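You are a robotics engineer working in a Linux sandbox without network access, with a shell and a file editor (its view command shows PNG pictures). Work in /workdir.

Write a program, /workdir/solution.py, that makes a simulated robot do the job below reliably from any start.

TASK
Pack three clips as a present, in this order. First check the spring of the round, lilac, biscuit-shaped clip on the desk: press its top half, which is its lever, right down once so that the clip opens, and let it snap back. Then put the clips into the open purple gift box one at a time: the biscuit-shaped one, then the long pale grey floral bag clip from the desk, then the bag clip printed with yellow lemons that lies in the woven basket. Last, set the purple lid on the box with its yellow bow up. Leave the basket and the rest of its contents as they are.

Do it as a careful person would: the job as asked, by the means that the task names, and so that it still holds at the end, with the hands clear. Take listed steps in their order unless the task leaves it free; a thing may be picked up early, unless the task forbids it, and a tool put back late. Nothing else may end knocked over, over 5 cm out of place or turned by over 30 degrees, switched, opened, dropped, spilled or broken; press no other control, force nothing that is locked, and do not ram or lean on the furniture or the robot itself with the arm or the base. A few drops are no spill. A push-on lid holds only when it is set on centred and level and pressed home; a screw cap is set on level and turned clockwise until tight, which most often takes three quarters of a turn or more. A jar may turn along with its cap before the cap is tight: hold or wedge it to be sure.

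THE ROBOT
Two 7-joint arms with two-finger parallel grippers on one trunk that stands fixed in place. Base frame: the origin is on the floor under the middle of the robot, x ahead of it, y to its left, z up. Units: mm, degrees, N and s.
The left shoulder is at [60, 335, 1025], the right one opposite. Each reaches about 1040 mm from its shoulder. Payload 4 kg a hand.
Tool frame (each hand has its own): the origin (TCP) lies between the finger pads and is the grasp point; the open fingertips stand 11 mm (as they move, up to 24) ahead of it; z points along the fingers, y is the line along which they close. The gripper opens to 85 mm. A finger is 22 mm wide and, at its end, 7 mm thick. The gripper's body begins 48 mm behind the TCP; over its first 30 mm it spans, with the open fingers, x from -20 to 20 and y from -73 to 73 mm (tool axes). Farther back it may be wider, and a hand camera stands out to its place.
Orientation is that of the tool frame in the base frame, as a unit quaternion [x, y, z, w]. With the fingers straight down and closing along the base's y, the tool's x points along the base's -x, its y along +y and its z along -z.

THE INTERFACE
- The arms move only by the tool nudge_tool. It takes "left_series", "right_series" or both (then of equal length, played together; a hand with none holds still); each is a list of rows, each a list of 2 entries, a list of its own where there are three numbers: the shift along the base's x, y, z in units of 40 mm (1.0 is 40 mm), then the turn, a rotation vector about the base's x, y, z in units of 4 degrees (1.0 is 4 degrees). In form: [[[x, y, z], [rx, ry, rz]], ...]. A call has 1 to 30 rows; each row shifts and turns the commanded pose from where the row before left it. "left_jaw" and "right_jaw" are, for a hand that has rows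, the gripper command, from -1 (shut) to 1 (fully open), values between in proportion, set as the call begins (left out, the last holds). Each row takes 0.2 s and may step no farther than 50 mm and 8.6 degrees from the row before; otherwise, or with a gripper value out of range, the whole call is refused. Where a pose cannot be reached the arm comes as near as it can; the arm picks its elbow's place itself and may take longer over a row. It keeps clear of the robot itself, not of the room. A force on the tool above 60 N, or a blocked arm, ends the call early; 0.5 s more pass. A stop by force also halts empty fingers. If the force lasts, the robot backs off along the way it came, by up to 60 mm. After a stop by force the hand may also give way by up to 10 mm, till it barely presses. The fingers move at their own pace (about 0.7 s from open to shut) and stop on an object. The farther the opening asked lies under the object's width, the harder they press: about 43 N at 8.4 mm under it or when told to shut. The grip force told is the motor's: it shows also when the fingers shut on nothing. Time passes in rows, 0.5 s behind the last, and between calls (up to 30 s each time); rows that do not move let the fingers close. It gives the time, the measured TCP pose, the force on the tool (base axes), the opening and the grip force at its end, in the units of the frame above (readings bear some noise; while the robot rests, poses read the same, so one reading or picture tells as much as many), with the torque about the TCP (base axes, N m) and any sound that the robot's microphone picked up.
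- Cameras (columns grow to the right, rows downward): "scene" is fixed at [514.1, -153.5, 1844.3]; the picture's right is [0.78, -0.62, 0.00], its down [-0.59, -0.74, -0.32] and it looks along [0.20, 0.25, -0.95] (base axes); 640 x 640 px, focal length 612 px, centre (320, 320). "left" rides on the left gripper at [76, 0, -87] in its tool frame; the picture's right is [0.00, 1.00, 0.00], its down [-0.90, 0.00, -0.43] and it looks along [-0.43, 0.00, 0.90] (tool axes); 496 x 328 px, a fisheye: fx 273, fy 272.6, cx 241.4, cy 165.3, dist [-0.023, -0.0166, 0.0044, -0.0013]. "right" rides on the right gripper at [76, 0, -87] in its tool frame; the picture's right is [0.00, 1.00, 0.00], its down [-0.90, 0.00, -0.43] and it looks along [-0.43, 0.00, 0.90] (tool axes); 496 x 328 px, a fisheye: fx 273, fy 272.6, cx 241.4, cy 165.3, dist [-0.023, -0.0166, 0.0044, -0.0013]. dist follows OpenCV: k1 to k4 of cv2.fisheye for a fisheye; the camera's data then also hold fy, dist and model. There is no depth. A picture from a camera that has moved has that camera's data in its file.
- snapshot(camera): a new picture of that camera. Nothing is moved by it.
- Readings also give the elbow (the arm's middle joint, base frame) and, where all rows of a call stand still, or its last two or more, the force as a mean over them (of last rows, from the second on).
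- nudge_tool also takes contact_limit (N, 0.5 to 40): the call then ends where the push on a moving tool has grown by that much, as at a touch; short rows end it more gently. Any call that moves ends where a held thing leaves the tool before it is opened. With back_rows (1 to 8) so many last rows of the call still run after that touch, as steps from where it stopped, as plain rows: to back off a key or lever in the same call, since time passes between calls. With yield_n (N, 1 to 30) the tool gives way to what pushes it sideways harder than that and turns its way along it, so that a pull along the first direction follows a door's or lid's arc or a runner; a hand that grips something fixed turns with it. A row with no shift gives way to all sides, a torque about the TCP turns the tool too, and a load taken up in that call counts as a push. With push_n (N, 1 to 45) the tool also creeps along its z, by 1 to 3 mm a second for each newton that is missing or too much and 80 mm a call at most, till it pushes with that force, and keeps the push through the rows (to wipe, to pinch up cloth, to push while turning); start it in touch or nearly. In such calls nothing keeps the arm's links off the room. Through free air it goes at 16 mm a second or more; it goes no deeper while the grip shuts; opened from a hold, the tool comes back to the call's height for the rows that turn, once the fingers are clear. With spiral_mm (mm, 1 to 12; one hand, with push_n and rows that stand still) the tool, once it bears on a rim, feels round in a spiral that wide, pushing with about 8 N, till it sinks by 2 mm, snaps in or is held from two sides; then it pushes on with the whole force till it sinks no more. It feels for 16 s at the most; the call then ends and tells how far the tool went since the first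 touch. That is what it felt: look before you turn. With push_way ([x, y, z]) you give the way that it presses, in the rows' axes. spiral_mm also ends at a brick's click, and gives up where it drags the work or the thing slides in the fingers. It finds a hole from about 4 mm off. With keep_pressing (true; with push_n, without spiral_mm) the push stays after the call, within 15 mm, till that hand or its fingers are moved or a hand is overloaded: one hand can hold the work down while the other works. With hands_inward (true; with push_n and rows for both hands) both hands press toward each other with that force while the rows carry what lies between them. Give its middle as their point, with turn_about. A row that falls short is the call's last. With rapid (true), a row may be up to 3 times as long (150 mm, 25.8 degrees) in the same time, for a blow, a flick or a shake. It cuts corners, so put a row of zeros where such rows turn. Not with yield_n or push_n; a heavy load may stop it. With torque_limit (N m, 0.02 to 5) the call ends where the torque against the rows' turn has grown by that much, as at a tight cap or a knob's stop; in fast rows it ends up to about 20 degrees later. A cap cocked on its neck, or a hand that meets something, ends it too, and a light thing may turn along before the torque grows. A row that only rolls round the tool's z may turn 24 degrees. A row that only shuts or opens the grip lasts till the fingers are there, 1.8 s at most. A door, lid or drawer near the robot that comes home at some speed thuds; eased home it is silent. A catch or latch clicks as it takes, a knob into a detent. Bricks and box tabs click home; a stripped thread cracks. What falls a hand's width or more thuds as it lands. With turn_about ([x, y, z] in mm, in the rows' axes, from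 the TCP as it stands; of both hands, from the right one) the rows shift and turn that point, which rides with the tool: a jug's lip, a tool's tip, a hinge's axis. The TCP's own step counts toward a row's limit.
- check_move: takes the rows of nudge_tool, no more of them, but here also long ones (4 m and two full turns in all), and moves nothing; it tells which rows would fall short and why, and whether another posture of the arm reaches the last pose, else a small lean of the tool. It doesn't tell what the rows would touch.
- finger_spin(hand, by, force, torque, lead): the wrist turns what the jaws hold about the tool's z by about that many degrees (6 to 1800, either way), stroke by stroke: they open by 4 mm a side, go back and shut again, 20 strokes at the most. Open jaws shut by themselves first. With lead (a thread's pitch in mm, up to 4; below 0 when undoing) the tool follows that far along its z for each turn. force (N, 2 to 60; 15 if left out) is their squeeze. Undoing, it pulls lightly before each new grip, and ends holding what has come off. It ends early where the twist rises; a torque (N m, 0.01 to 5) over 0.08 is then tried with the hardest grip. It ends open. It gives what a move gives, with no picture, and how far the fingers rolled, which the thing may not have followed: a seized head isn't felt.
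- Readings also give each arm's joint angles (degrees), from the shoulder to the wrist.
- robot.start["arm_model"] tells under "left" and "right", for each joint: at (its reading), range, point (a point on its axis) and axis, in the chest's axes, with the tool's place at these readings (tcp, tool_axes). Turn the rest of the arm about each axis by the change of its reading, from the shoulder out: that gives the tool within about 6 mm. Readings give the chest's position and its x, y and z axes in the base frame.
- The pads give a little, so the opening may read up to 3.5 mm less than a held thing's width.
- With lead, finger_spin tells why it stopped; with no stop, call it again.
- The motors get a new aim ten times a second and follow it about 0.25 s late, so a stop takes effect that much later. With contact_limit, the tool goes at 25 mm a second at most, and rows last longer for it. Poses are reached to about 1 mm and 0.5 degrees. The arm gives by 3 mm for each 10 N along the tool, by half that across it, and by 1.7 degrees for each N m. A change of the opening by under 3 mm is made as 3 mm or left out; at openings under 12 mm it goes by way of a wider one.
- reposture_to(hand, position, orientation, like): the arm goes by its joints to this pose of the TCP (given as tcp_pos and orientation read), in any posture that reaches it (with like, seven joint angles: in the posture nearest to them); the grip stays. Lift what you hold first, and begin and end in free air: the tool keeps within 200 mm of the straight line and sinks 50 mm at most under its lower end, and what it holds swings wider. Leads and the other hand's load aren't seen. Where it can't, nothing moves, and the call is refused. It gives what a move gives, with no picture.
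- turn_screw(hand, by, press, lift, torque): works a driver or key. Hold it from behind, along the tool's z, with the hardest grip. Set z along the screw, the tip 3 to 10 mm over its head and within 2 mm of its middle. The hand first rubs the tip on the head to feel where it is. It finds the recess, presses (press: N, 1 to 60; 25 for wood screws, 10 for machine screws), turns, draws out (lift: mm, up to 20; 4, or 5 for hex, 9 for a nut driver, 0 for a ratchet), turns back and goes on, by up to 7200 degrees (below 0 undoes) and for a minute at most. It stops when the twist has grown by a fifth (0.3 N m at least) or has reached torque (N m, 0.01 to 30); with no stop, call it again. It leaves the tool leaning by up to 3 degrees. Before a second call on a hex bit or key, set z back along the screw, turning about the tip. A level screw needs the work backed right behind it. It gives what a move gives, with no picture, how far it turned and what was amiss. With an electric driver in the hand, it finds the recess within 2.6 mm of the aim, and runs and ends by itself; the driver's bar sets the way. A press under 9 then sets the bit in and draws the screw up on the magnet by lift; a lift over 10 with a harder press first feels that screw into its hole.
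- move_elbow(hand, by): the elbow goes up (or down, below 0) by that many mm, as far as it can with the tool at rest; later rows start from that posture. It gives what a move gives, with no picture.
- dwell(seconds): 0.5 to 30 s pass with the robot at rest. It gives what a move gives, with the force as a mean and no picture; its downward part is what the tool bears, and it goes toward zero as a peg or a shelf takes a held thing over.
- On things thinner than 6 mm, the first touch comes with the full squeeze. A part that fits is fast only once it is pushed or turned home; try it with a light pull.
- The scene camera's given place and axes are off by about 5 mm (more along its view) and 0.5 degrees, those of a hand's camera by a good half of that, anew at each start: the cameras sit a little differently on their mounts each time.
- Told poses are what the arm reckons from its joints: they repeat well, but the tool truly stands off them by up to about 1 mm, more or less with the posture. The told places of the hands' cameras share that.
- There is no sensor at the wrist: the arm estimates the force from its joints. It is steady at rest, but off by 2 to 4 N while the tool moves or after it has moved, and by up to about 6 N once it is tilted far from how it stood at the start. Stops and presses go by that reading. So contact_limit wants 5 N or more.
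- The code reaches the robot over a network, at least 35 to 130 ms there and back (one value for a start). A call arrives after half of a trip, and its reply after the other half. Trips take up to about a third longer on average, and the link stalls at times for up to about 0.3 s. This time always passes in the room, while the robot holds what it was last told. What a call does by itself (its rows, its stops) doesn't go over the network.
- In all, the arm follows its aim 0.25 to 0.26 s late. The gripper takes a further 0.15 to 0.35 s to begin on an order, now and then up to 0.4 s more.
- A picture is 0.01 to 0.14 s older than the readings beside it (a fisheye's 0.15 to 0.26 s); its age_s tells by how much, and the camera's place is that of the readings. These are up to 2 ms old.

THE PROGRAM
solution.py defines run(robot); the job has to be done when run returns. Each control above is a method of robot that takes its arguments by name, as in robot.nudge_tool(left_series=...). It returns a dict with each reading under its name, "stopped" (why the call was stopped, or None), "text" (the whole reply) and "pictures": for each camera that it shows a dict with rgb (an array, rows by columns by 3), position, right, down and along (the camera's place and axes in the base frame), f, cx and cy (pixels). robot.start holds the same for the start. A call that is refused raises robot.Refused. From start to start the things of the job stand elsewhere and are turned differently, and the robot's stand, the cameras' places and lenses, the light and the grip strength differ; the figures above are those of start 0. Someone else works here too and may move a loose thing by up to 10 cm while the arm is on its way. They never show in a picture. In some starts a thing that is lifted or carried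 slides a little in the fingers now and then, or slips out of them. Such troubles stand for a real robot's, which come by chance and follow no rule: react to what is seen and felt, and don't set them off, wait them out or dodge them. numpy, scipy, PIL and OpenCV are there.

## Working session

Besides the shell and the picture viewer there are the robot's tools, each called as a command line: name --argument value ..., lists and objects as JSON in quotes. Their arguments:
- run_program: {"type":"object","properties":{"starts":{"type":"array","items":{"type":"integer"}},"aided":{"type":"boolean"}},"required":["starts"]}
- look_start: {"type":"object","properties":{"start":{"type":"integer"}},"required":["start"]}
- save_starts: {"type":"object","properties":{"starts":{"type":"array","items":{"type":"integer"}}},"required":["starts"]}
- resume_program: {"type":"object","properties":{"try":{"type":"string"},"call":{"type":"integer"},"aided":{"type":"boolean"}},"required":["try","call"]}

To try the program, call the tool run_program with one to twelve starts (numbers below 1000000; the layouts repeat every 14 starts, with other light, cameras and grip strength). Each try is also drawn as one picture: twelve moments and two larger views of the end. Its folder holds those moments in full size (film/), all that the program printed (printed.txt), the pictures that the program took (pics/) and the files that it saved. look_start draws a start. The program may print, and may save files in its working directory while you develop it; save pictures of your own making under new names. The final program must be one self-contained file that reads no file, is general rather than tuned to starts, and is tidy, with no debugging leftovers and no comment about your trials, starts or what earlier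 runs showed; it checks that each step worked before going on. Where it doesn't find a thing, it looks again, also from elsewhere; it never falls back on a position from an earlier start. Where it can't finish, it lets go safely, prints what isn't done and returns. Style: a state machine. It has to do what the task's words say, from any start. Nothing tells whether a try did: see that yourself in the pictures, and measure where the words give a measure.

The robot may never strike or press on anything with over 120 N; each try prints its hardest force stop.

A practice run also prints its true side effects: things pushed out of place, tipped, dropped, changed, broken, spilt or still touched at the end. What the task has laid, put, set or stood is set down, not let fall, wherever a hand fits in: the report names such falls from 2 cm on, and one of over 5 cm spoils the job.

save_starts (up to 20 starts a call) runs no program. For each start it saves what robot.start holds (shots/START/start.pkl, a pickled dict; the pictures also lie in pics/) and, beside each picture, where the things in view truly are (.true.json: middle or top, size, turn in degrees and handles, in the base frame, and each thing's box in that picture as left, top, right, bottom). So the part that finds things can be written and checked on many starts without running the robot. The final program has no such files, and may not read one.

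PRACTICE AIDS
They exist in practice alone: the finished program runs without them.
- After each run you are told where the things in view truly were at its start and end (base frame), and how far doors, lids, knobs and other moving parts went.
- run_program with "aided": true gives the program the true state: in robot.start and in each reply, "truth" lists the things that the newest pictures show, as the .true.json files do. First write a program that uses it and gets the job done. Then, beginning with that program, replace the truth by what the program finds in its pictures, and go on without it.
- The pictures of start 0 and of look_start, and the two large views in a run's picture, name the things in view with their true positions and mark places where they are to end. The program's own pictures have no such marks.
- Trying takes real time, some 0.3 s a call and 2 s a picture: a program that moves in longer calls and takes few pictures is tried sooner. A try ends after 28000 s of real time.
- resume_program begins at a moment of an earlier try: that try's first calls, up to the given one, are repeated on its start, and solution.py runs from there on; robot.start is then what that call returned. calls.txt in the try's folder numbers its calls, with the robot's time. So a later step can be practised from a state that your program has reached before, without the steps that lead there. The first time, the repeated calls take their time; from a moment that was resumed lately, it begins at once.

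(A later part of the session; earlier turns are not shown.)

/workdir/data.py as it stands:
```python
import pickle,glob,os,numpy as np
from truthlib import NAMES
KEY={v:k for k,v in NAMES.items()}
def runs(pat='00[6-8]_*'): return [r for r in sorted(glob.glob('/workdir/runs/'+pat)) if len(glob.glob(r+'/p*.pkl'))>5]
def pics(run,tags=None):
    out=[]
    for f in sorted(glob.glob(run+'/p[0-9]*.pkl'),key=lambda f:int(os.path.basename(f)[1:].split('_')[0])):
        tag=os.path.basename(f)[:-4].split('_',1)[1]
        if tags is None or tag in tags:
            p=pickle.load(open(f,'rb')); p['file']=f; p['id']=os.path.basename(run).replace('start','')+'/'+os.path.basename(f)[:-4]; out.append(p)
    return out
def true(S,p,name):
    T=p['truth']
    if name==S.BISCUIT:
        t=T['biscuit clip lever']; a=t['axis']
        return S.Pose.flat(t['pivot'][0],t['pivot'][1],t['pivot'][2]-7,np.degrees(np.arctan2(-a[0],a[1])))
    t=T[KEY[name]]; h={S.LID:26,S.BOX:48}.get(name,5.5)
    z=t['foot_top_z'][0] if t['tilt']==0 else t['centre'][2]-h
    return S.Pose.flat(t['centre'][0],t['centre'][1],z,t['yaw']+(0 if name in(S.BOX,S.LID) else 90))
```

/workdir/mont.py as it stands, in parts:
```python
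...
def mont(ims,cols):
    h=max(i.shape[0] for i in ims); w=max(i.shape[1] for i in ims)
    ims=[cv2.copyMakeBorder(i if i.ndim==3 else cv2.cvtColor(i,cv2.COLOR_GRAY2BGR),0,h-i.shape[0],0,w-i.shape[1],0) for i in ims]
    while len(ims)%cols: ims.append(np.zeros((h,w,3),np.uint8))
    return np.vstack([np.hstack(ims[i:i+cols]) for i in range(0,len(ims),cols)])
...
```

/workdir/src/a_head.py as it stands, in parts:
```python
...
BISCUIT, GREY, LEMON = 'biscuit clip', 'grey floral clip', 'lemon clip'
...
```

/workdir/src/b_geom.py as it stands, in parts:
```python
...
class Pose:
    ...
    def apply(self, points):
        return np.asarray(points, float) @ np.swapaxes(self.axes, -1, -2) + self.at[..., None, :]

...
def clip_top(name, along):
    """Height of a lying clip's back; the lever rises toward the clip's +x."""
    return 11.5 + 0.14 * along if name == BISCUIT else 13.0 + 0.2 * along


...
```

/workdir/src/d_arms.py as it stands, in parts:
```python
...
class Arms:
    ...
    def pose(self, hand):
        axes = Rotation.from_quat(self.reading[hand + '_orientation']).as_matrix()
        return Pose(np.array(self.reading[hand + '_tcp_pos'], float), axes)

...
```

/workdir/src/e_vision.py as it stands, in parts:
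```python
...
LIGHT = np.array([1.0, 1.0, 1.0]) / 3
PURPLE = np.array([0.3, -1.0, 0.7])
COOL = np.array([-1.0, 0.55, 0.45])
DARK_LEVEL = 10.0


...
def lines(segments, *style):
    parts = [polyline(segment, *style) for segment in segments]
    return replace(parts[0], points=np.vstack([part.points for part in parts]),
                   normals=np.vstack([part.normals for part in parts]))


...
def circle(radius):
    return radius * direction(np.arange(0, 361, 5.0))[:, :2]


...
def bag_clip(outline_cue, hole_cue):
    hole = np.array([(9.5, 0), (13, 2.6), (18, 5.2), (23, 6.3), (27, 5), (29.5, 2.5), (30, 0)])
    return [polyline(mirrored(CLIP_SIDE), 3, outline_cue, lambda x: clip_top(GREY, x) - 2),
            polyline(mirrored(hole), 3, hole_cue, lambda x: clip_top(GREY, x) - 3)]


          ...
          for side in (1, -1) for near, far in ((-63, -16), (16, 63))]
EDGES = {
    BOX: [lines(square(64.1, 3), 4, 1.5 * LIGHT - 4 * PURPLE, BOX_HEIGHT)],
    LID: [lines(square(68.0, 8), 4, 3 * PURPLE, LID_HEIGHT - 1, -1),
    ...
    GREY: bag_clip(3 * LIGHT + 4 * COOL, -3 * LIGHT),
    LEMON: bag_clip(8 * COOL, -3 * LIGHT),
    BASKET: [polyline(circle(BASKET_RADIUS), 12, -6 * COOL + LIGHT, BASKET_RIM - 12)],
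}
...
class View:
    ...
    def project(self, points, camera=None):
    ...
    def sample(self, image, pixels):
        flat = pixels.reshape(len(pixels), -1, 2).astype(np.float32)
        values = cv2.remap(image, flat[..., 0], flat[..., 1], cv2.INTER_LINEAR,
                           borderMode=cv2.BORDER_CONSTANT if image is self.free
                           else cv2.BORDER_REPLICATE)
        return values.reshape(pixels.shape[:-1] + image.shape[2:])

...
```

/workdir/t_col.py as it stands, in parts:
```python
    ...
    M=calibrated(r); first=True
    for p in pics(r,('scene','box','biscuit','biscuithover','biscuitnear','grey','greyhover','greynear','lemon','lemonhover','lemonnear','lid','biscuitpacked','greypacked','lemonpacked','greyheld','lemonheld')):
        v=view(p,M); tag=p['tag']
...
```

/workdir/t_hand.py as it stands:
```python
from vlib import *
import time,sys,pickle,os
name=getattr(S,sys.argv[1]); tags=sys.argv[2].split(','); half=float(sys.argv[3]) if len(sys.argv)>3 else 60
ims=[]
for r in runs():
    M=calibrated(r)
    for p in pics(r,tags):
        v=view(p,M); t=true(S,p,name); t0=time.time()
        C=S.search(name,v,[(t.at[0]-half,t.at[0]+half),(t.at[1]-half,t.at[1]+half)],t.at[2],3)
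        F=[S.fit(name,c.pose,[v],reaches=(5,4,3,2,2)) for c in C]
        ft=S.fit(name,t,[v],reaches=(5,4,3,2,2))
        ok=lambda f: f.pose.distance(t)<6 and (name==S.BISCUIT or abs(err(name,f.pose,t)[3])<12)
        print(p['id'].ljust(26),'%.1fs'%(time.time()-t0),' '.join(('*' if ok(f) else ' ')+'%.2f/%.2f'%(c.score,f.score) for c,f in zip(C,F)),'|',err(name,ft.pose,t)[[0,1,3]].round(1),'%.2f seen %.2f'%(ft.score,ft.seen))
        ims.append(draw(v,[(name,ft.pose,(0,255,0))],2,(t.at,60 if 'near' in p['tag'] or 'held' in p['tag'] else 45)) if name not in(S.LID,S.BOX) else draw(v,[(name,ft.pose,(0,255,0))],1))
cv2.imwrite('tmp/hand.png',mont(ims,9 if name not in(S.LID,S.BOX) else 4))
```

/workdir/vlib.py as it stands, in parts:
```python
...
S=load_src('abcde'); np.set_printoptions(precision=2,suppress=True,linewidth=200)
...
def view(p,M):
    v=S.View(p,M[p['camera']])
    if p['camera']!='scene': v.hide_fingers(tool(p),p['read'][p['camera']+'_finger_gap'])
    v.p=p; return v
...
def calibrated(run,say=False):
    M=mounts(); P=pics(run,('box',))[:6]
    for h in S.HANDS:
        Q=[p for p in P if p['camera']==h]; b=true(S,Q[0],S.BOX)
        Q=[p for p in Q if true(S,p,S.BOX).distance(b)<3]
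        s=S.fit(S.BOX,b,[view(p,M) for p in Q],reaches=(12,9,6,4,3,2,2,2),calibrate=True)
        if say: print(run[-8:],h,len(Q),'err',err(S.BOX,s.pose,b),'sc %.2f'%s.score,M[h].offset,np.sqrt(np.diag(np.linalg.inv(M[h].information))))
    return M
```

```bash
cd /workdir && python - <<'E'
import re
s=open('vlib.py').read()
s=s.replace("Q=[p for p in P if p['camera']==h]; b=","Q=[p for p in P if p['camera']==h]\n        if not Q: continue\n        b=")
open('vlib.py','w').write(s)
E
python t_hand.py LEMON lemon,lemonhover,lemonnear
```

```text
006_0/p33_lemon            0.2s  0.52/0.44  0.49/0.45 *0.48/0.55 | [ 0.5 -0.5 -0.6] 0.55 seen 1.00
006_0/p34_lemonhover       0.2s  0.54/0.52 *0.46/0.56  0.45/0.43 | [ 0.8  1.  -1.7] 0.57 seen 0.96
006_0/p35_lemonnear        0.2s  0.53/0.43  0.40/0.26  0.40/0.43 | [ 0.7 -0.6 -1.3] 0.51 seen 0.85
007_1/p37_lemon            0.2s  0.50/0.48  0.45/0.43 *0.43/0.50 | [-0.6 -0.7  0. ] 0.49 seen 1.00
007_1/p38_lemonhover       0.2s  0.51/0.50  0.48/0.48  0.43/0.44 | [-1.6 -0.3 -1.4] 0.55 seen 1.00
007_1/p39_lemonnear        0.2s  0.53/0.43  0.43/0.43  0.39/0.22 | [-1.9 -1.1 -1.9] 0.56 seen 0.93
007_11/p37_lemon           0.2s  0.52/0.45  0.47/0.51 *0.47/0.56 | [-2.8 -0.4 -0.5] 0.56 seen 1.00
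007_11/p38_lemonhover      0.2s  0.52/0.51 *0.47/0.58  0.43/0.46 | [-2.6 -0.1 -1.5] 0.59 seen 0.94
007_11/p39_lemonnear       0.2s  0.54/0.44 *0.43/0.55  0.42/0.30 | [-3.2 -0.1 -1.9] 0.55 seen 1.00
007_8/p44_lemon            0.2s  0.50/0.45  0.49/0.44 *0.43/0.56 | [-1.7 -0.6 -0.5] 0.55 seen 1.00
007_8/p45_lemonhover       0.2s  0.55/0.53 *0.45/0.60  0.43/0.46 | [-0.9  0.8 -1.4] 0.60 seen 0.98
007_8/p46_lemonnear        0.2s  0.54/0.43 *0.43/0.53  0.42/0.32 | [-1.7 -0.2 -1.6] 0.54 seen 1.00
008_10/p37_lemon           0.2s  0.52/0.43 *0.50/0.57  0.49/0.43 | [-2.3 -0.7 -0.6] 0.57 seen 1.00
008_10/p38_lemonhover      0.2s  0.54/0.51  0.45/0.45  0.41/0.35 | [-2.   0.3 -1.8] 0.62 seen 0.70
008_10/p39_lemonnear       0.2s  0.54/0.41  0.42/0.42  0.42/0.29 | [-1.9 -0.5 -1. ] 0.54 seen 0.74
008_12/p35_lemon           0.2s  0.50/0.45 *0.48/0.59  0.47/0.45 | [-1.7 -0.6 -0.4] 0.59 seen 1.00
008_12/p36_lemonhover      0.2s  0.53/0.50  0.43/0.46  0.43/0.52 | [-0.8 -1.2 -0.7] 0.62 seen 0.74
008_12/p37_lemonnear       0.2s  0.48/0.43  0.42/0.43  0.40/0.31 | [-1.7 -0.7 -1. ] 0.50 seen 0.78
008_2/p37_lemon            0.2s  0.50/0.43  0.50/0.46 *0.49/0.59 | [-2.6  0.  -1. ] 0.59 seen 1.00
008_2/p38_lemonhover       0.2s  0.51/0.50 *0.46/0.58  0.44/0.46 | [-1.2  0.6 -1.9] 0.59 seen 0.94
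008_2/p39_lemonnear        0.2s  0.50/0.39 *0.44/0.43  0.41/0.31 | [-2.8 -0.5 -1.4] 0.51 seen 0.91
008_28/p37_lemon           0.2s  0.53/0.45 *0.49/0.57  0.49/0.44 | [-1.8 -0.7 -0.6] 0.57 seen 1.00
008_28/p38_lemonhover      0.2s  0.53/0.49  0.44/0.45  0.41/0.35 | [-2.7  0.2 -1.7] 0.63 seen 0.73
008_28/p39_lemonnear       0.2s  0.53/0.42  0.41/0.42  0.41/0.30 | [-1.7 -0.8  1.2] 0.48 seen 0.75
008_29/p37_lemon           0.2s  0.49/0.46  0.47/0.51 *0.46/0.58 | [-1.6 -0.2 -0.8] 0.57 seen 1.00
008_29/p38_lemonhover      0.2s  0.51/0.53  0.48/0.45 *0.42/0.55 | [-1.9 -0.6 -0.8] 0.56 seen 1.00
008_29/p39_lemonnear       0.2s  0.51/0.44  0.44/0.45  0.40/0.32 | [-3.2 -0.7 -1.9] 0.56 seen 0.94
008_3/p37_lemon            0.2s  0.51/0.43 *0.47/0.53  0.43/0.48 | [-1.4  1.  -1.5] 0.54 seen 1.00
008_3/p38_lemonhover       0.2s  0.50/0.50  0.46/0.44  0.42/0.46 | [-2.4  0.8 -1.5] 0.54 seen 1.00
008_3/p39_lemonnear        0.2s  0.51/0.42  0.41/0.45  0.41/0.31 | [-3.5  0.3 -1.7] 0.51 seen 1.00
008_4/p37_lemon            0.2s  0.50/0.45  0.46/0.45 *0.44/0.58 | [-1.5  1.2 -1.1] 0.58 seen 1.00
008_4/p38_lemonhover       0.2s  0.52/0.50  0.44/0.47  0.44/0.47 | [-2.3  1.2 -2.2] 0.56 seen 0.94
008_4/p39_lemonnear        0.2s  0.51/0.41  0.41/0.34  0.41/0.44 | [-1.9 -1.2  4.6] 0.47 seen 0.81
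008_5/p37_lemon            0.2s  0.51/0.45 *0.50/0.58  0.49/0.45 | [-0.7 -1.1 -0.9] 0.58 seen 1.00
008_5/p38_lemonhover       0.2s  0.54/0.51  0.49/0.47 *0.45/0.58 | [-1.6 -0.9 -1.2] 0.58 seen 0.91
008_5/p39_lemonnear        0.2s  0.51/0.43  0.40/0.30  0.40/0.43 | [-1.7 -0.9 -0.5] 0.54 seen 0.84
008_6/p37_lemon            0.2s  0.50/0.47 *0.48/0.59  0.47/0.46 | [-0.9 -0.4 -0. ] 0.59 seen 1.00
008_6/p38_lemonhover       0.2s  0.52/0.54  0.44/0.43 *0.39/0.64 | [-0.5 -1.  -0.7] 0.64 seen 0.72
008_6/p39_lemonnear        0.2s  0.52/0.45  0.40/0.34  0.38/0.39 | [-1.5 -1.2  0.1] 0.51 seen 0.74
008_7/p44_lemon            0.2s  0.51/0.45  0.47/0.45 *0.46/0.57 | [-2.  -1.1 -0.4] 0.56 seen 1.00
008_7/p45_lemonhover       0.2s  0.54/0.52 *0.48/0.56  0.43/0.41 | [-2.5 -1.2 -0.7] 0.57 seen 1.00
008_7/p46_lemonnear        0.2s  0.53/0.48 *0.42/0.44  0.39/0.32 | [-3.  -1.2 -2. ] 0.55 seen 1.00
```

View /workdir/tmp/hand.png

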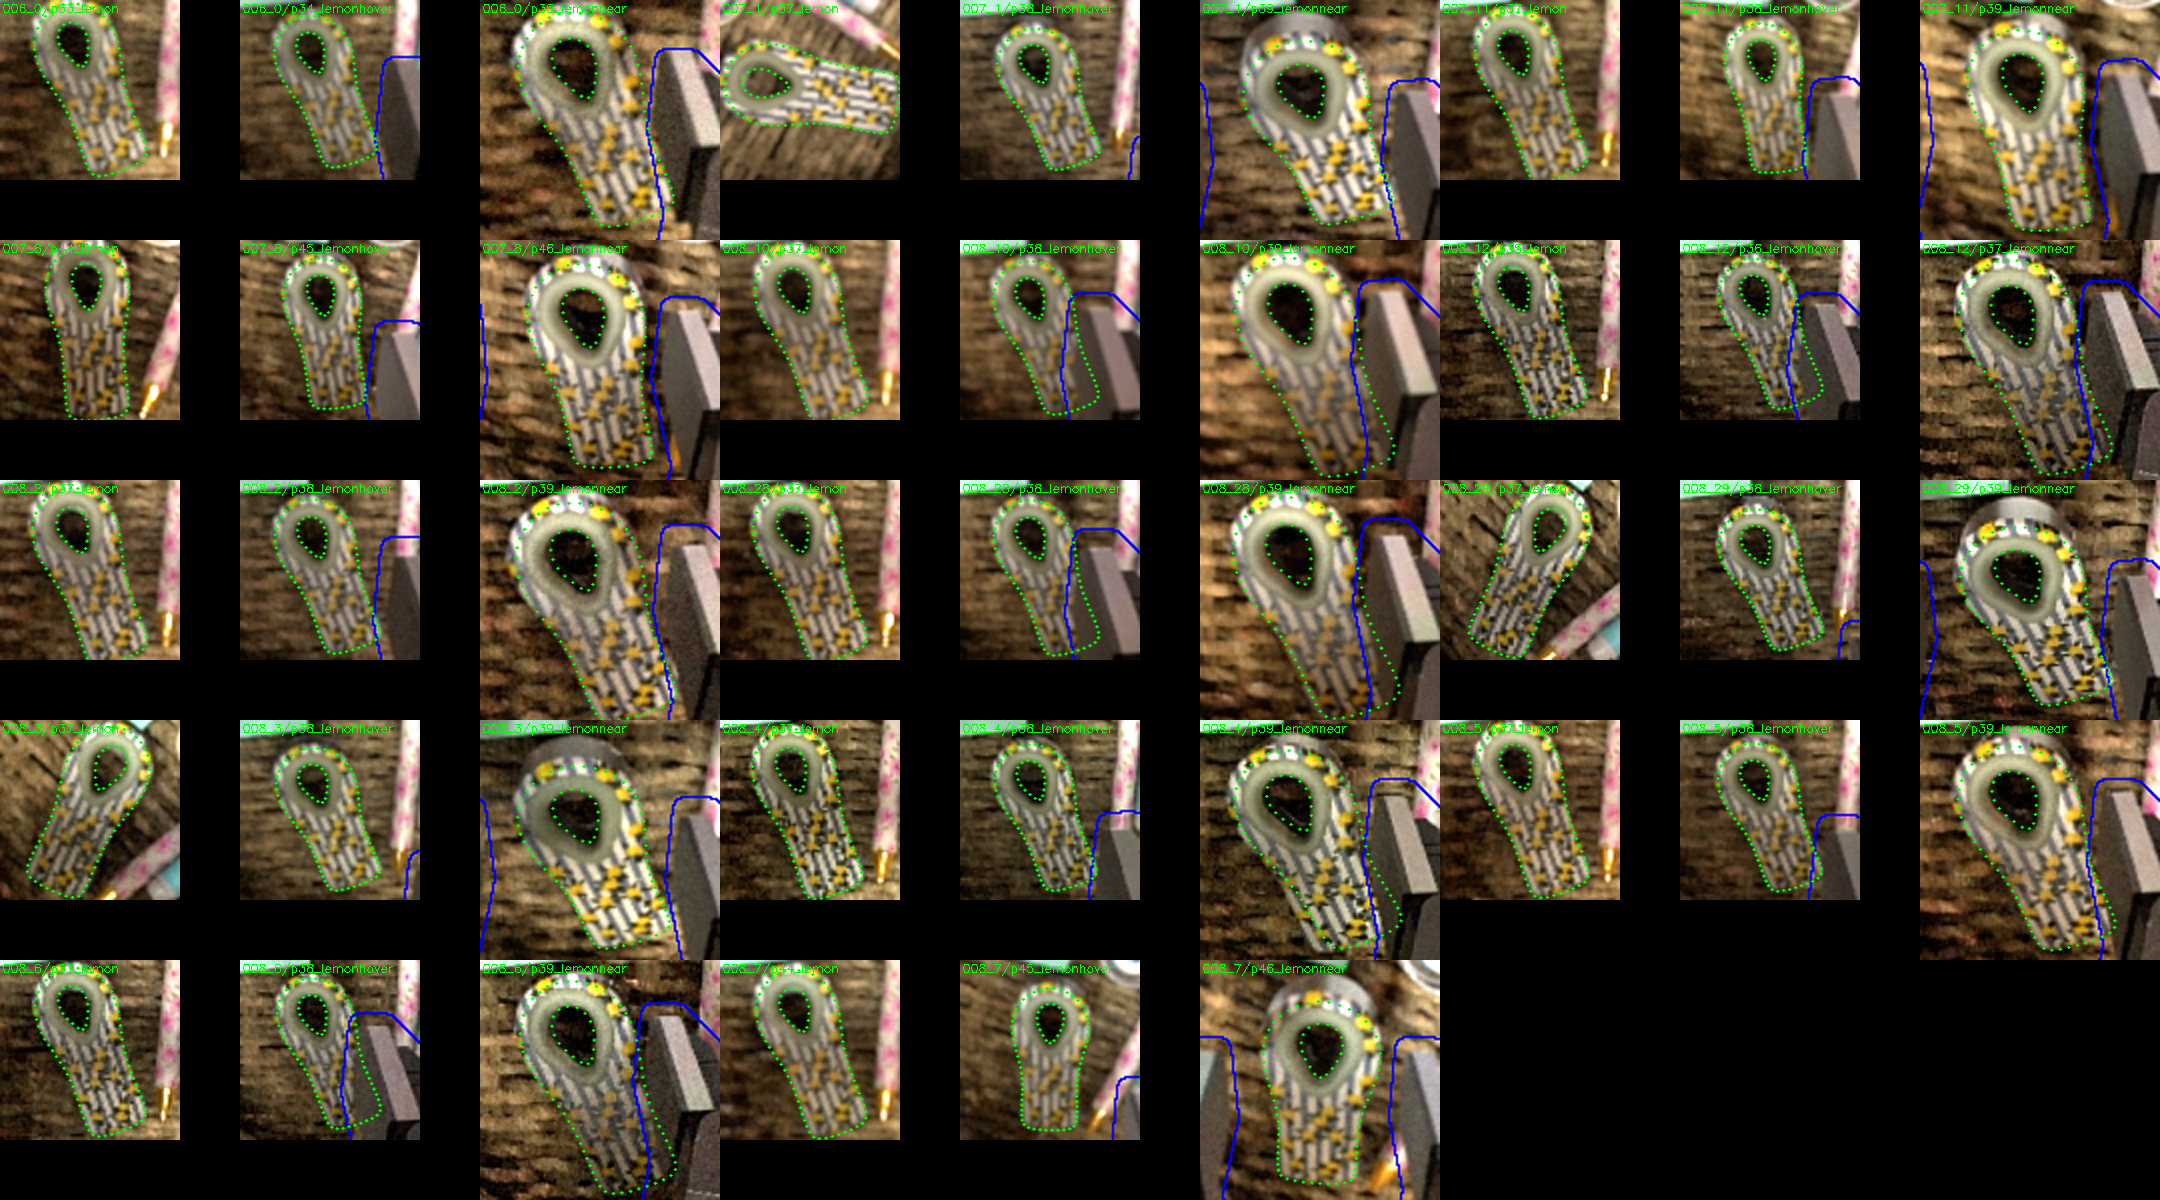

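```bash
cd /workdir && cat > t_mean.py <<'E'
from vlib import *
import sys
cell=.25
xs=np.arange(-45,45,cell); ys=np.arange(25,-25,-cell)
X,Y=np.meshgrid(xs,ys)
out=[]
for name,tags in ((S.LEMON,('lemon',)),(S.LEMON,('lemonnear',)),(S.GREY,('grey',)),(S.GREY,('greynear',))):
    acc=0;n=0
    P=np.stack([X,Y,S.clip_top(name,X)-1],-1)
    for r in runs():
        M=calibrated(r)
        for p in pics(r,tags):
            v=view(p,M); t=true(S,p,name); f=S.fit(name,t,[v],reaches=(5,4,3,2,2))
            px=v.project(f.pose.apply(P.reshape(-1,3)).reshape(P.shape))
            c=v.sample(p['rgb'].astype(np.float32),px); m=v.sample(v.free,px)[...,None]
            body=(abs(Y)<10)&(X>-33)&(X<3)&(m[...,0]>0)
            c=c/c[body].mean()*120
            acc=acc+c*m; n=n+m.astype(float)
    img=acc/np.maximum(n,1); np.save(f'tmp/mean_{tags[0]}.npy',img)
    i=cv2.resize(np.clip(img,0,255).astype(np.uint8)[:,:,::-1],None,fx=2.5,fy=2.5,interpolation=cv2.INTER_CUBIC)
    for x in range(-40,41,10): cv2.line(i,(int((x+45)*10),0),(int((x+45)*10),12),(0,255,0)); cv2.putText(i,str(x),(int((x+45)*10),24),0,.4,(0,255,0))
    for y in range(-20,21,10): cv2.line(i,(0,int((25-y)*10)),(12,int((25-y)*10)),(0,255,0)); cv2.putText(i,str(y),(14,int((25-y)*10)),0,.4,(0,255,0))
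    out.append(i)
cv2.imwrite('tmp/mean.png',mont(out,2))
E
python t_mean.py
```

```text
/workdir/t_mean.py:17: RuntimeWarning: Mean of empty slice.
  c=c/c[body].mean()*120
numpy/_core/_methods.py:144: RuntimeWarning: invalid value encountered in divide
  ret = ret.dtype.type(ret / rcount)
/workdir/t_mean.py:20: RuntimeWarning: invalid value encountered in cast
  i=cv2.resize(np.clip(img,0,255).astype(np.uint8)[:,:,::-1],None,fx=2.5,fy=2.5,interpolation=cv2.INTER_CUBIC)
```

View /workdir/tmp/mean.png

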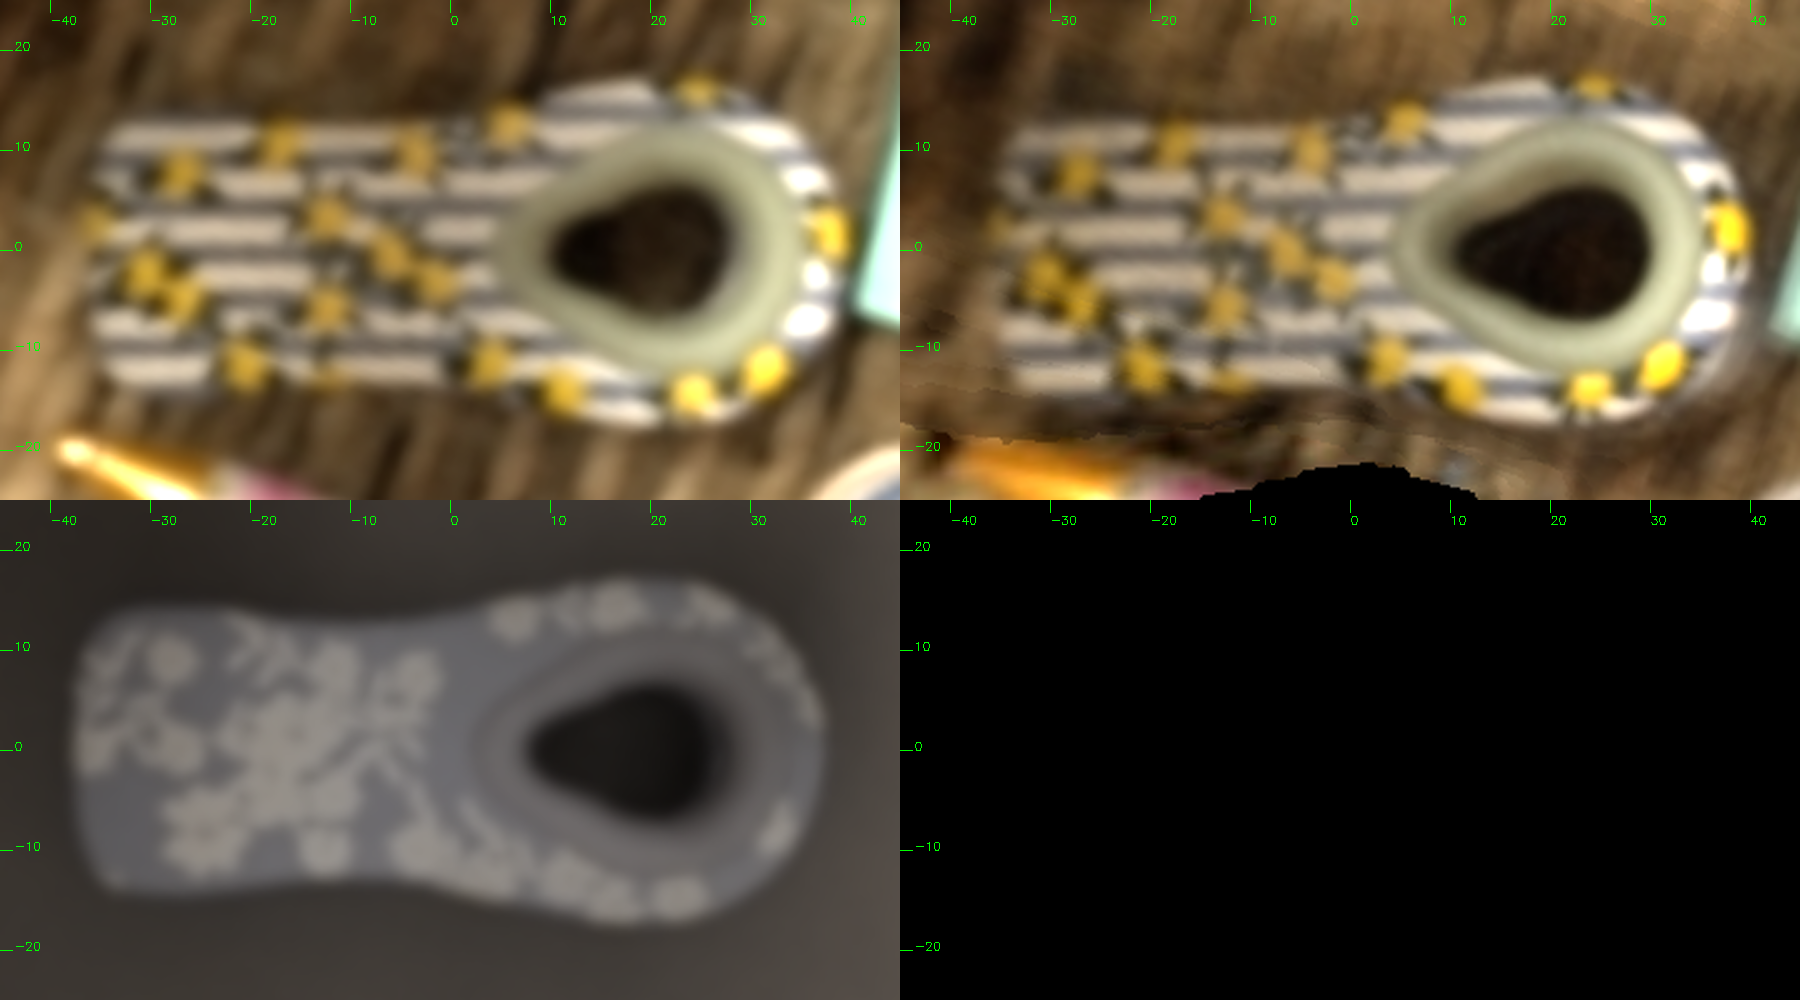

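```bash
cd /workdir && python - <<'E'
s=open('src/e_vision.py').read()
s=s.replace("""COOL = np.array([-1.0, 0.55, 0.45])
""","""COOL = np.array([-1.0, 0.55, 0.45])
YELLOW = np.array([0.5, 0.5, -1.0])
""")
s=s.replace("[(9.5, 0), (13, 2.6), (18, 5.2), (23, 6.3), (27, 5), (29.5, 2.5), (30, 0)]","[(8, 0), (10.5, 3), (16, 5.4), (21, 6.5), (25, 5), (27.3, 2.5), (28, 0)]")
s=s.replace("""EDGES = {
""","""LEMON_SPOTS = [(-32.5, -2.2), (-29, -5), (-29, 7.5), (-22.5, -11.7), (-19.3, 10.7), (-14.4, 3.3),
               (-14.4, -5.7), (-8, -0.5), (-5.7, 9.5), (-3.7, -3), (2, -11), (3.8, 12.7), (9, -14),
               (22.2, -14.2), (29.3, -11.7), (35.5, 2)]
EDGES = {
""")
s=s.replace("""    LEMON: bag_clip(8 * COOL, -3 * LIGHT),
""","""    LEMON: bag_clip(8 * COOL, -3 * LIGHT) + [lines([circle(2.4) + spot for spot in LEMON_SPOTS], 2.5,
                                                   3 * YELLOW, lambda x: clip_top(LEMON, x) - 1)],
""")
open('src/e_vision.py','w').write(s)
E
python t_hand.py LEMON basket,lemon,lemonhover,lemonnear 150
```

```text
006_0/p32_basket           0.6s *0.45/0.61  0.24/0.29  0.23/0.30 | [ 3.2  0.5 -1.3] 0.61 seen 1.00
006_0/p33_lemon            0.6s *0.49/0.66  0.25/0.28  0.22/0.26 | [ 3.1  0.5 -1.1] 0.65 seen 1.00
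006_0/p34_lemonhover       0.6s *0.47/0.64  0.24/0.25  0.22/0.28 | [ 3.1  1.9 -1.3] 0.64 seen 0.99
006_0/p35_lemonnear        0.6s *0.43/0.66  0.22/0.19  0.22/0.22 | [ 2.5  0.6 -1.4] 0.66 seen 0.92
007_1/p36_basket           0.6s *0.45/0.63  0.23/0.30  0.23/0.31 | [ 1.9  0.8 -1.1] 0.63 seen 1.00
007_1/p37_lemon            0.6s *0.51/0.66  0.23/0.27  0.22/0.27 | [ 1.6 -0.2 -1.2] 0.66 seen 1.00
007_1/p38_lemonhover       0.6s *0.45/0.65  0.23/0.28  0.22/0.27 | [ 0.3  0.3 -1.4] 0.65 seen 1.00
007_1/p39_lemonnear        0.6s *0.34/0.70  0.21/0.16  0.21/0.23 | [ 0.1 -0.7 -1.7] 0.70 seen 0.94
007_11/p36_basket          0.6s *0.45/0.60  0.24/0.28  0.23/0.30 | [-0.8  0.9 -1. ] 0.60 seen 1.00
007_11/p37_lemon           0.6s *0.51/0.66  0.24/0.28  0.21/0.25 | [-0.9  0.2 -0.9] 0.66 seen 1.00
007_11/p38_lemonhover      0.6s *0.46/0.64  0.23/0.25  0.23/0.26 | [-1.   0.2 -1.3] 0.64 seen 0.97
007_11/p39_lemonnear       0.6s *0.44/0.66  0.24/0.24  0.23/0.17 | [-1.4  0.6 -1.4] 0.65 seen 1.00
007_8/p43_basket           0.6s *0.48/0.64  0.23/0.30  0.23/0.27 | [ 0.4  1.3 -1. ] 0.64 seen 1.00
007_8/p44_lemon            0.6s *0.49/0.65  0.24/0.28  0.23/0.26 | [ 0.8  0.5 -1. ] 0.65 seen 1.00
007_8/p45_lemonhover       0.6s *0.46/0.66  0.24/0.27  0.23/0.26 | [ 0.6  1.3 -1.2] 0.66 seen 0.99
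007_8/p46_lemonnear        0.6s *0.43/0.67  0.23/0.17  0.22/0.24 | [ 0.   0.4 -1.3] 0.67 seen 1.00
008_10/p36_basket          0.6s *0.47/0.59  0.24/0.28  0.24/0.28 | [ 0.1  1.1 -1. ] 0.59 seen 1.00
008_10/p37_lemon           0.6s *0.52/0.65  0.24/0.27  0.22/0.25 | [-0.2 -0.  -1.2] 0.65 seen 1.00
008_10/p38_lemonhover      0.6s *0.35/0.64  0.23/0.25  0.22/0.27 | [-0.   1.2 -1.4] 0.64 seen 0.69
008_10/p39_lemonnear       0.6s *0.39/0.61  0.23/0.19  0.21/0.25 | [-0.1  0.2 -1.3] 0.61 seen 0.82
008_12/p34_basket          0.6s *0.49/0.67  0.24/0.30  0.23/0.35 | [ 0.3  0.6 -1.1] 0.67 seen 1.00
008_12/p35_lemon           0.6s *0.53/0.70  0.24/0.28  0.22/0.27 | [ 0.2  0.  -1.1] 0.70 seen 1.00
008_12/p36_lemonhover      0.5s *0.38/0.72  0.24/0.28  0.23/0.25 | [ 0.9 -0.6 -1.1] 0.72 seen 0.72
008_12/p37_lemonnear       0.6s *0.43/0.66  0.23/0.20  0.21/0.27 | [-0.2  0.  -1.1] 0.66 seen 0.86
008_2/p36_basket           0.6s *0.47/0.64  0.24/0.29  0.22/0.29 | [-0.6  2.3 -1. ] 0.64 seen 1.00
008_2/p37_lemon            0.6s *0.52/0.68  0.23/0.28  0.22/0.25 | [-0.5  0.7 -1.3] 0.68 seen 1.00
008_2/p38_lemonhover       0.6s *0.48/0.67  0.23/0.28  0.23/0.25 | [ 0.3  1.1 -1.4] 0.68 seen 0.97
008_2/p39_lemonnear        0.6s *0.46/0.63  0.23/0.24  0.23/0.22 | [-1.4  0.4 -1.4] 0.63 seen 0.96
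008_28/p36_basket          0.6s *0.47/0.63  0.24/0.29  0.23/0.26 | [-0.6  1.1 -1.3] 0.63 seen 1.00
008_28/p37_lemon           0.6s *0.54/0.68  0.24/0.28  0.22/0.25 | [-0.5 -0.2 -1.2] 0.68 seen 1.00
008_28/p38_lemonhover      0.6s *0.38/0.68  0.24/0.25  0.22/0.22 | [-1.   1.  -1.4] 0.69 seen 0.74
008_28/p39_lemonnear       0.6s *0.39/0.62  0.23/0.19  0.21/0.26 | [-0.7  0.3 -1.2] 0.62 seen 0.84
008_29/p36_basket          0.6s *0.50/0.68  0.23/0.31  0.22/0.26 | [-0.3 -0.6 -1. ] 0.68 seen 1.00
008_29/p37_lemon           0.6s *0.53/0.70  0.23/0.28  0.22/0.27 | [-0.   0.5 -0.9] 0.70 seen 1.00
008_29/p38_lemonhover      0.6s *0.47/0.68  0.24/0.29  0.22/0.23 | [-0.2 -0.2 -1.1] 0.68 seen 1.00
008_29/p39_lemonnear       0.6s *0.33/0.70  0.22/0.16  0.22/0.23 | [-1.5 -0.2 -1.3] 0.70 seen 0.96
008_3/p36_basket           0.6s *0.49/0.64  0.23/0.30  0.22/0.25 | [-0.7  2.  -1.1] 0.64 seen 1.00
008_3/p37_lemon            0.5s *0.52/0.66  0.24/0.28  0.22/0.23 | [-0.4  1.5 -1.2] 0.66 seen 1.00
008_3/p38_lemonhover       0.6s *0.45/0.68  0.24/0.29  0.22/0.26 | [-0.8  1.5 -1.1] 0.67 seen 1.00
008_3/p39_lemonnear        0.6s *0.33/0.70  0.22/0.17  0.20/0.21 | [-1.9  0.9 -1.2] 0.70 seen 1.00
008_4/p36_basket           0.5s *0.50/0.68  0.24/0.30  0.22/0.26 | [-0.2  2.6 -1.2] 0.67 seen 1.00
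008_4/p37_lemon            0.5s *0.54/0.71  0.23/0.28  0.22/0.26 | [-0.4  1.7 -1.3] 0.71 seen 1.00
008_4/p38_lemonhover       0.5s *0.46/0.67  0.23/0.30  0.22/0.23 | [-0.8  1.9 -1.2] 0.67 seen 0.98
008_4/p39_lemonnear        0.6s *0.43/0.68  0.23/0.24  0.23/0.17 | [-1.3  1.7 -1.7] 0.68 seen 0.93
008_5/p36_basket           0.6s *0.49/0.64  0.24/0.29  0.23/0.30 | [ 1.1  0.1 -0.7] 0.64 seen 1.00
008_5/p37_lemon            0.6s *0.53/0.69  0.24/0.29  0.22/0.33 | [ 0.8 -0.5 -1.2] 0.69 seen 1.00
008_5/p38_lemonhover       0.6s *0.48/0.67  0.23/0.30  0.23/0.28 | [ 0.3 -0.2 -1.1] 0.67 seen 0.95
008_5/p39_lemonnear        0.6s *0.41/0.67  0.22/0.19  0.22/0.23 | [-0. -0. -1.] 0.67 seen 0.90
008_6/p36_basket           0.6s *0.50/0.67  0.24/0.34  0.23/0.26 | [ 1.3 -0.2 -0.6] 0.67 seen 1.00
008_6/p37_lemon            0.5s *0.53/0.70  0.24/0.28  0.24/0.34 | [ 0.5  0.1 -0.8] 0.70 seen 1.00
008_6/p38_lemonhover       0.6s *0.38/0.71  0.24/0.26  0.23/0.28 | [ 1.3 -0.2 -0.9] 0.71 seen 0.69
008_6/p39_lemonnear        0.6s *0.40/0.65  0.23/0.20  0.22/0.26 | [ 0.1  0.2 -1.1] 0.65 seen 0.85
008_7/p43_basket           0.6s *0.48/0.61  0.25/0.30  0.23/0.30 | [-0.1  0.3 -1. ] 0.61 seen 1.00
008_7/p44_lemon            0.6s *0.51/0.66  0.24/0.28  0.21/0.26 | [ 0.1 -0.4 -0.9] 0.66 seen 1.00
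008_7/p45_lemonhover       0.6s *0.45/0.64  0.23/0.27  0.22/0.21 | [-0.6 -0.7 -1. ] 0.64 seen 1.00
008_7/p46_lemonnear        0.6s *0.36/0.67  0.23/0.23  0.23/0.28 | [-1.  -0.4 -1.2] 0.66 seen 1.00
```

```bash
cd /workdir && python - <<'E'
import numpy as np,re
s=open('src/e_vision.py').read()
a=s.index('LEMON_SPOTS = '); b=s.index('EDGES = {')
sp=np.array(eval(s[a+14:b])); t=np.radians(-1.15); sp=sp@np.array([[np.cos(t),np.sin(t)],[-np.sin(t),np.cos(t)]])+[0,0.4]
import textwrap
txt=', '.join('(%g,_%g)'%(round(x*2)/2,round(y*2)/2) for x,y in sp)
txt=textwrap.fill('LEMON_SPOTS = ['+txt+']',100,subsequent_indent=' '*15).replace(',_',', ')
open('src/e_vision.py','w').write(s[:a]+txt+'\n'+s[b:]); print(txt)
E
python t_hand.py GREY grey,greyhover,greynear 120; cp tmp/hand.png tmp/hand_grey.png
```

```text
LEMON_SPOTS = [(-32.5, -1), (-29, -4), (-29, 8.5), (-22.5, -11), (-19, 11.5), (-14.5, 4),
               (-14.5, -5), (-8, 0), (-5.5, 10), (-4, -2.5), (2, -10.5), (4, 13), (8.5, -14),
               (22, -14), (29, -12), (35.5, 1.5)]
006_0/p23_grey             0.3s *0.78/0.85  0.44/0.40  0.37/0.34 | [-1.4  0.5 -0.3] 0.85 seen 1.00
006_0/p24_greyhover        0.3s *0.74/0.82  0.39/0.39  0.36/0.37 | [-0.2  1.4 -0.5] 0.82 seen 1.00
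006_0/p25_greynear         0.3s *0.50/0.66  0.34/0.32  0.29/0.24 | [ 0.1  1.3 -1.1] 0.66 seen 1.00
007_1/p27_grey             0.3s *0.69/0.76  0.40/0.39  0.33/0.33 | [ 1.6  0.8 -0.8] 0.76 seen 1.00
007_1/p28_greyhover        0.3s *0.77/0.79  0.39/0.34  0.39/0.35 | [ 2.4  0.  -0.5] 0.79 seen 1.00
007_1/p29_greynear         0.3s *0.47/0.56  0.36/0.27  0.32/0.45 | [ 1.2 -0.4 -1.6] 0.56 seen 1.00
007_11/p27_grey            0.3s *0.61/0.78  0.31/0.36  0.28/0.35 | [-1.2  1.3  0.4] 0.78 seen 1.00
007_11/p28_greyhover       0.3s *0.80/0.89  0.37/0.37  0.35/0.41 | [-0.1  1.3 -0.3] 0.89 seen 1.00
007_11/p29_greynear        0.3s *0.55/0.65  0.28/0.27  0.26/0.24 | [-0.   1.5  0.1] 0.65 seen 1.00
007_8/p34_grey             0.3s *0.71/0.81  0.34/0.34  0.34/0.37 | [ 0.1 -0.2  0.4] 0.81 seen 1.00
007_8/p35_greyhover        0.3s *0.81/0.89  0.41/0.37  0.36/0.35 | [1.9 0.7 0.2] 0.89 seen 1.00
007_8/p36_greynear         0.3s *0.55/0.71  0.48/0.36  0.40/0.36 | [ 1.3  0.5 -1.1] 0.71 seen 1.00
008_10/p27_grey            0.3s *0.81/0.89  0.44/0.35  0.43/0.36 | [-1.   1.3  0.1] 0.89 seen 1.00
008_10/p28_greyhover       0.3s *0.80/0.89  0.41/0.39  0.34/0.41 | [-0.4  0.8  0.1] 0.89 seen 1.00
008_10/p29_greynear        0.3s *0.67/0.71  0.41/0.42  0.36/0.37 | [ 0.1  1.1 -0.7] 0.71 seen 1.00
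008_12/p25_grey            0.3s *0.75/0.83  0.39/0.37  0.37/0.38 | [-0.4  1.7  0.4] 0.83 seen 1.00
008_12/p26_greyhover       0.3s *0.75/0.83  0.41/0.37  0.37/0.36 | [0.4 2.3 0.4] 0.83 seen 1.00
008_12/p27_greynear        0.3s *0.50/0.62  0.37/0.29  0.30/0.26 | [-0.3  1.8  1. ] 0.63 seen 1.00
008_2/p27_grey             0.3s *0.68/0.82  0.40/0.34  0.38/0.39 | [-1.3 -0.7  0.7] 0.82 seen 1.00
008_2/p28_greyhover        0.3s *0.79/0.90  0.47/0.48  0.41/0.40 | [-1.1 -0.5 -0. ] 0.90 seen 1.00
008_2/p29_greynear         0.3s *0.62/0.67  0.37/0.33  0.35/0.31 | [0.3 0.8 0.5] 0.67 seen 1.00
008_28/p27_grey            0.3s *0.78/0.85  0.45/0.41  0.38/0.36 | [-0.7 -0.2  1.3] 0.85 seen 1.00
008_28/p28_greyhover       0.3s *0.76/0.84  0.37/0.40  0.32/0.39 | [0.1 0.6 0.7] 0.84 seen 1.00
008_28/p29_greynear        0.3s *0.57/0.69  0.33/0.41  0.31/0.26 | [-0.2  0.5  0.4] 0.69 seen 1.00
008_29/p27_grey            0.3s *0.75/0.82  0.39/0.40  0.37/0.38 | [ 0.2  0.  -0.8] 0.82 seen 1.00
008_29/p28_greyhover       0.3s *0.82/0.90  0.41/0.39  0.38/0.38 | [ 0.6 -0.8 -0. ] 0.90 seen 1.00
008_29/p29_greynear        0.3s *0.59/0.72  0.38/0.35  0.34/0.50 | [ 0.3 -0.8 -1.3] 0.72 seen 1.00
008_3/p27_grey             0.3s *0.80/0.85  0.41/0.41  0.41/0.39 | [-2.5  1.3 -0.5] 0.85 seen 1.00
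008_3/p28_greyhover        0.3s *0.80/0.88  0.39/0.38  0.37/0.45 | [-0.3  0.3 -0.3] 0.88 seen 1.00
008_3/p29_greynear         0.3s *0.59/0.72  0.34/0.23  0.33/0.42 | [-0.6  0.6  0.1] 0.72 seen 1.00
008_4/p27_grey             0.3s *0.74/0.83  0.37/0.36  0.35/0.37 | [ 0.4  0.3 -0.1] 0.83 seen 1.00
008_4/p28_greyhover        0.3s *0.67/0.75  0.37/0.41  0.33/0.33 | [ 0.1  0.5 -0.7] 0.75 seen 1.00
008_4/p29_greynear         0.3s *0.48/0.46  0.32/0.32  0.28/0.27 | [-0.1  0.1 -1.3] 0.59 seen 1.00
008_5/p27_grey             0.3s *0.78/0.84  0.38/0.36  0.35/0.38 | [ 2.  -0.7  0.3] 0.84 seen 1.00
008_5/p28_greyhover        0.3s *0.75/0.85  0.33/0.42  0.32/0.34 | [ 1.6 -0.6  0.1] 0.85 seen 1.00
008_5/p29_greynear         0.3s *0.74/0.80  0.34/0.26  0.34/0.30 | [ 1.3  0.1 -0.6] 0.80 seen 1.00
008_6/p27_grey             0.3s *0.80/0.89  0.42/0.39  0.38/0.30 | [ 0.3  0.7 -0.2] 0.88 seen 1.00
008_6/p28_greyhover        0.3s *0.78/0.88  0.47/0.41  0.42/0.39 | [0.3 1.4 0.3] 0.88 seen 1.00
008_6/p29_greynear         0.3s *0.47/0.64  0.46/0.37  0.42/0.33 | [0.4 1.3 0.6] 0.64 seen 1.00
008_7/p27_grey             0.3s *0.80/0.87  0.38/0.37  0.38/0.41 | [-1.4 -0.1 -0.5] 0.87 seen 1.00
008_7/p28_greyhover        0.3s *0.78/0.86  0.39/0.38  0.34/0.39 | [-0.1 -0.9  0.2] 0.86 seen 1.00
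008_7/p29_greynear         0.3s  0.29/0.31  0.25/0.61  0.23/0.17 | [0. 0. 0.] 0.00 seen 0.00
008_7/p34_grey             0.3s *0.77/0.86  0.41/0.43  0.40/0.38 | [-0.8 -0.2  0. ] 0.86 seen 1.00
008_7/p35_greyhover        0.3s *0.74/0.87  0.39/0.37  0.37/0.37 | [-1.2  0.1 -0.1] 0.87 seen 1.00
008_7/p36_greynear         0.3s *0.60/0.69  0.36/0.36  0.32/0.29 | [-0.9  0.4  1. ] 0.69 seen 1.00
```

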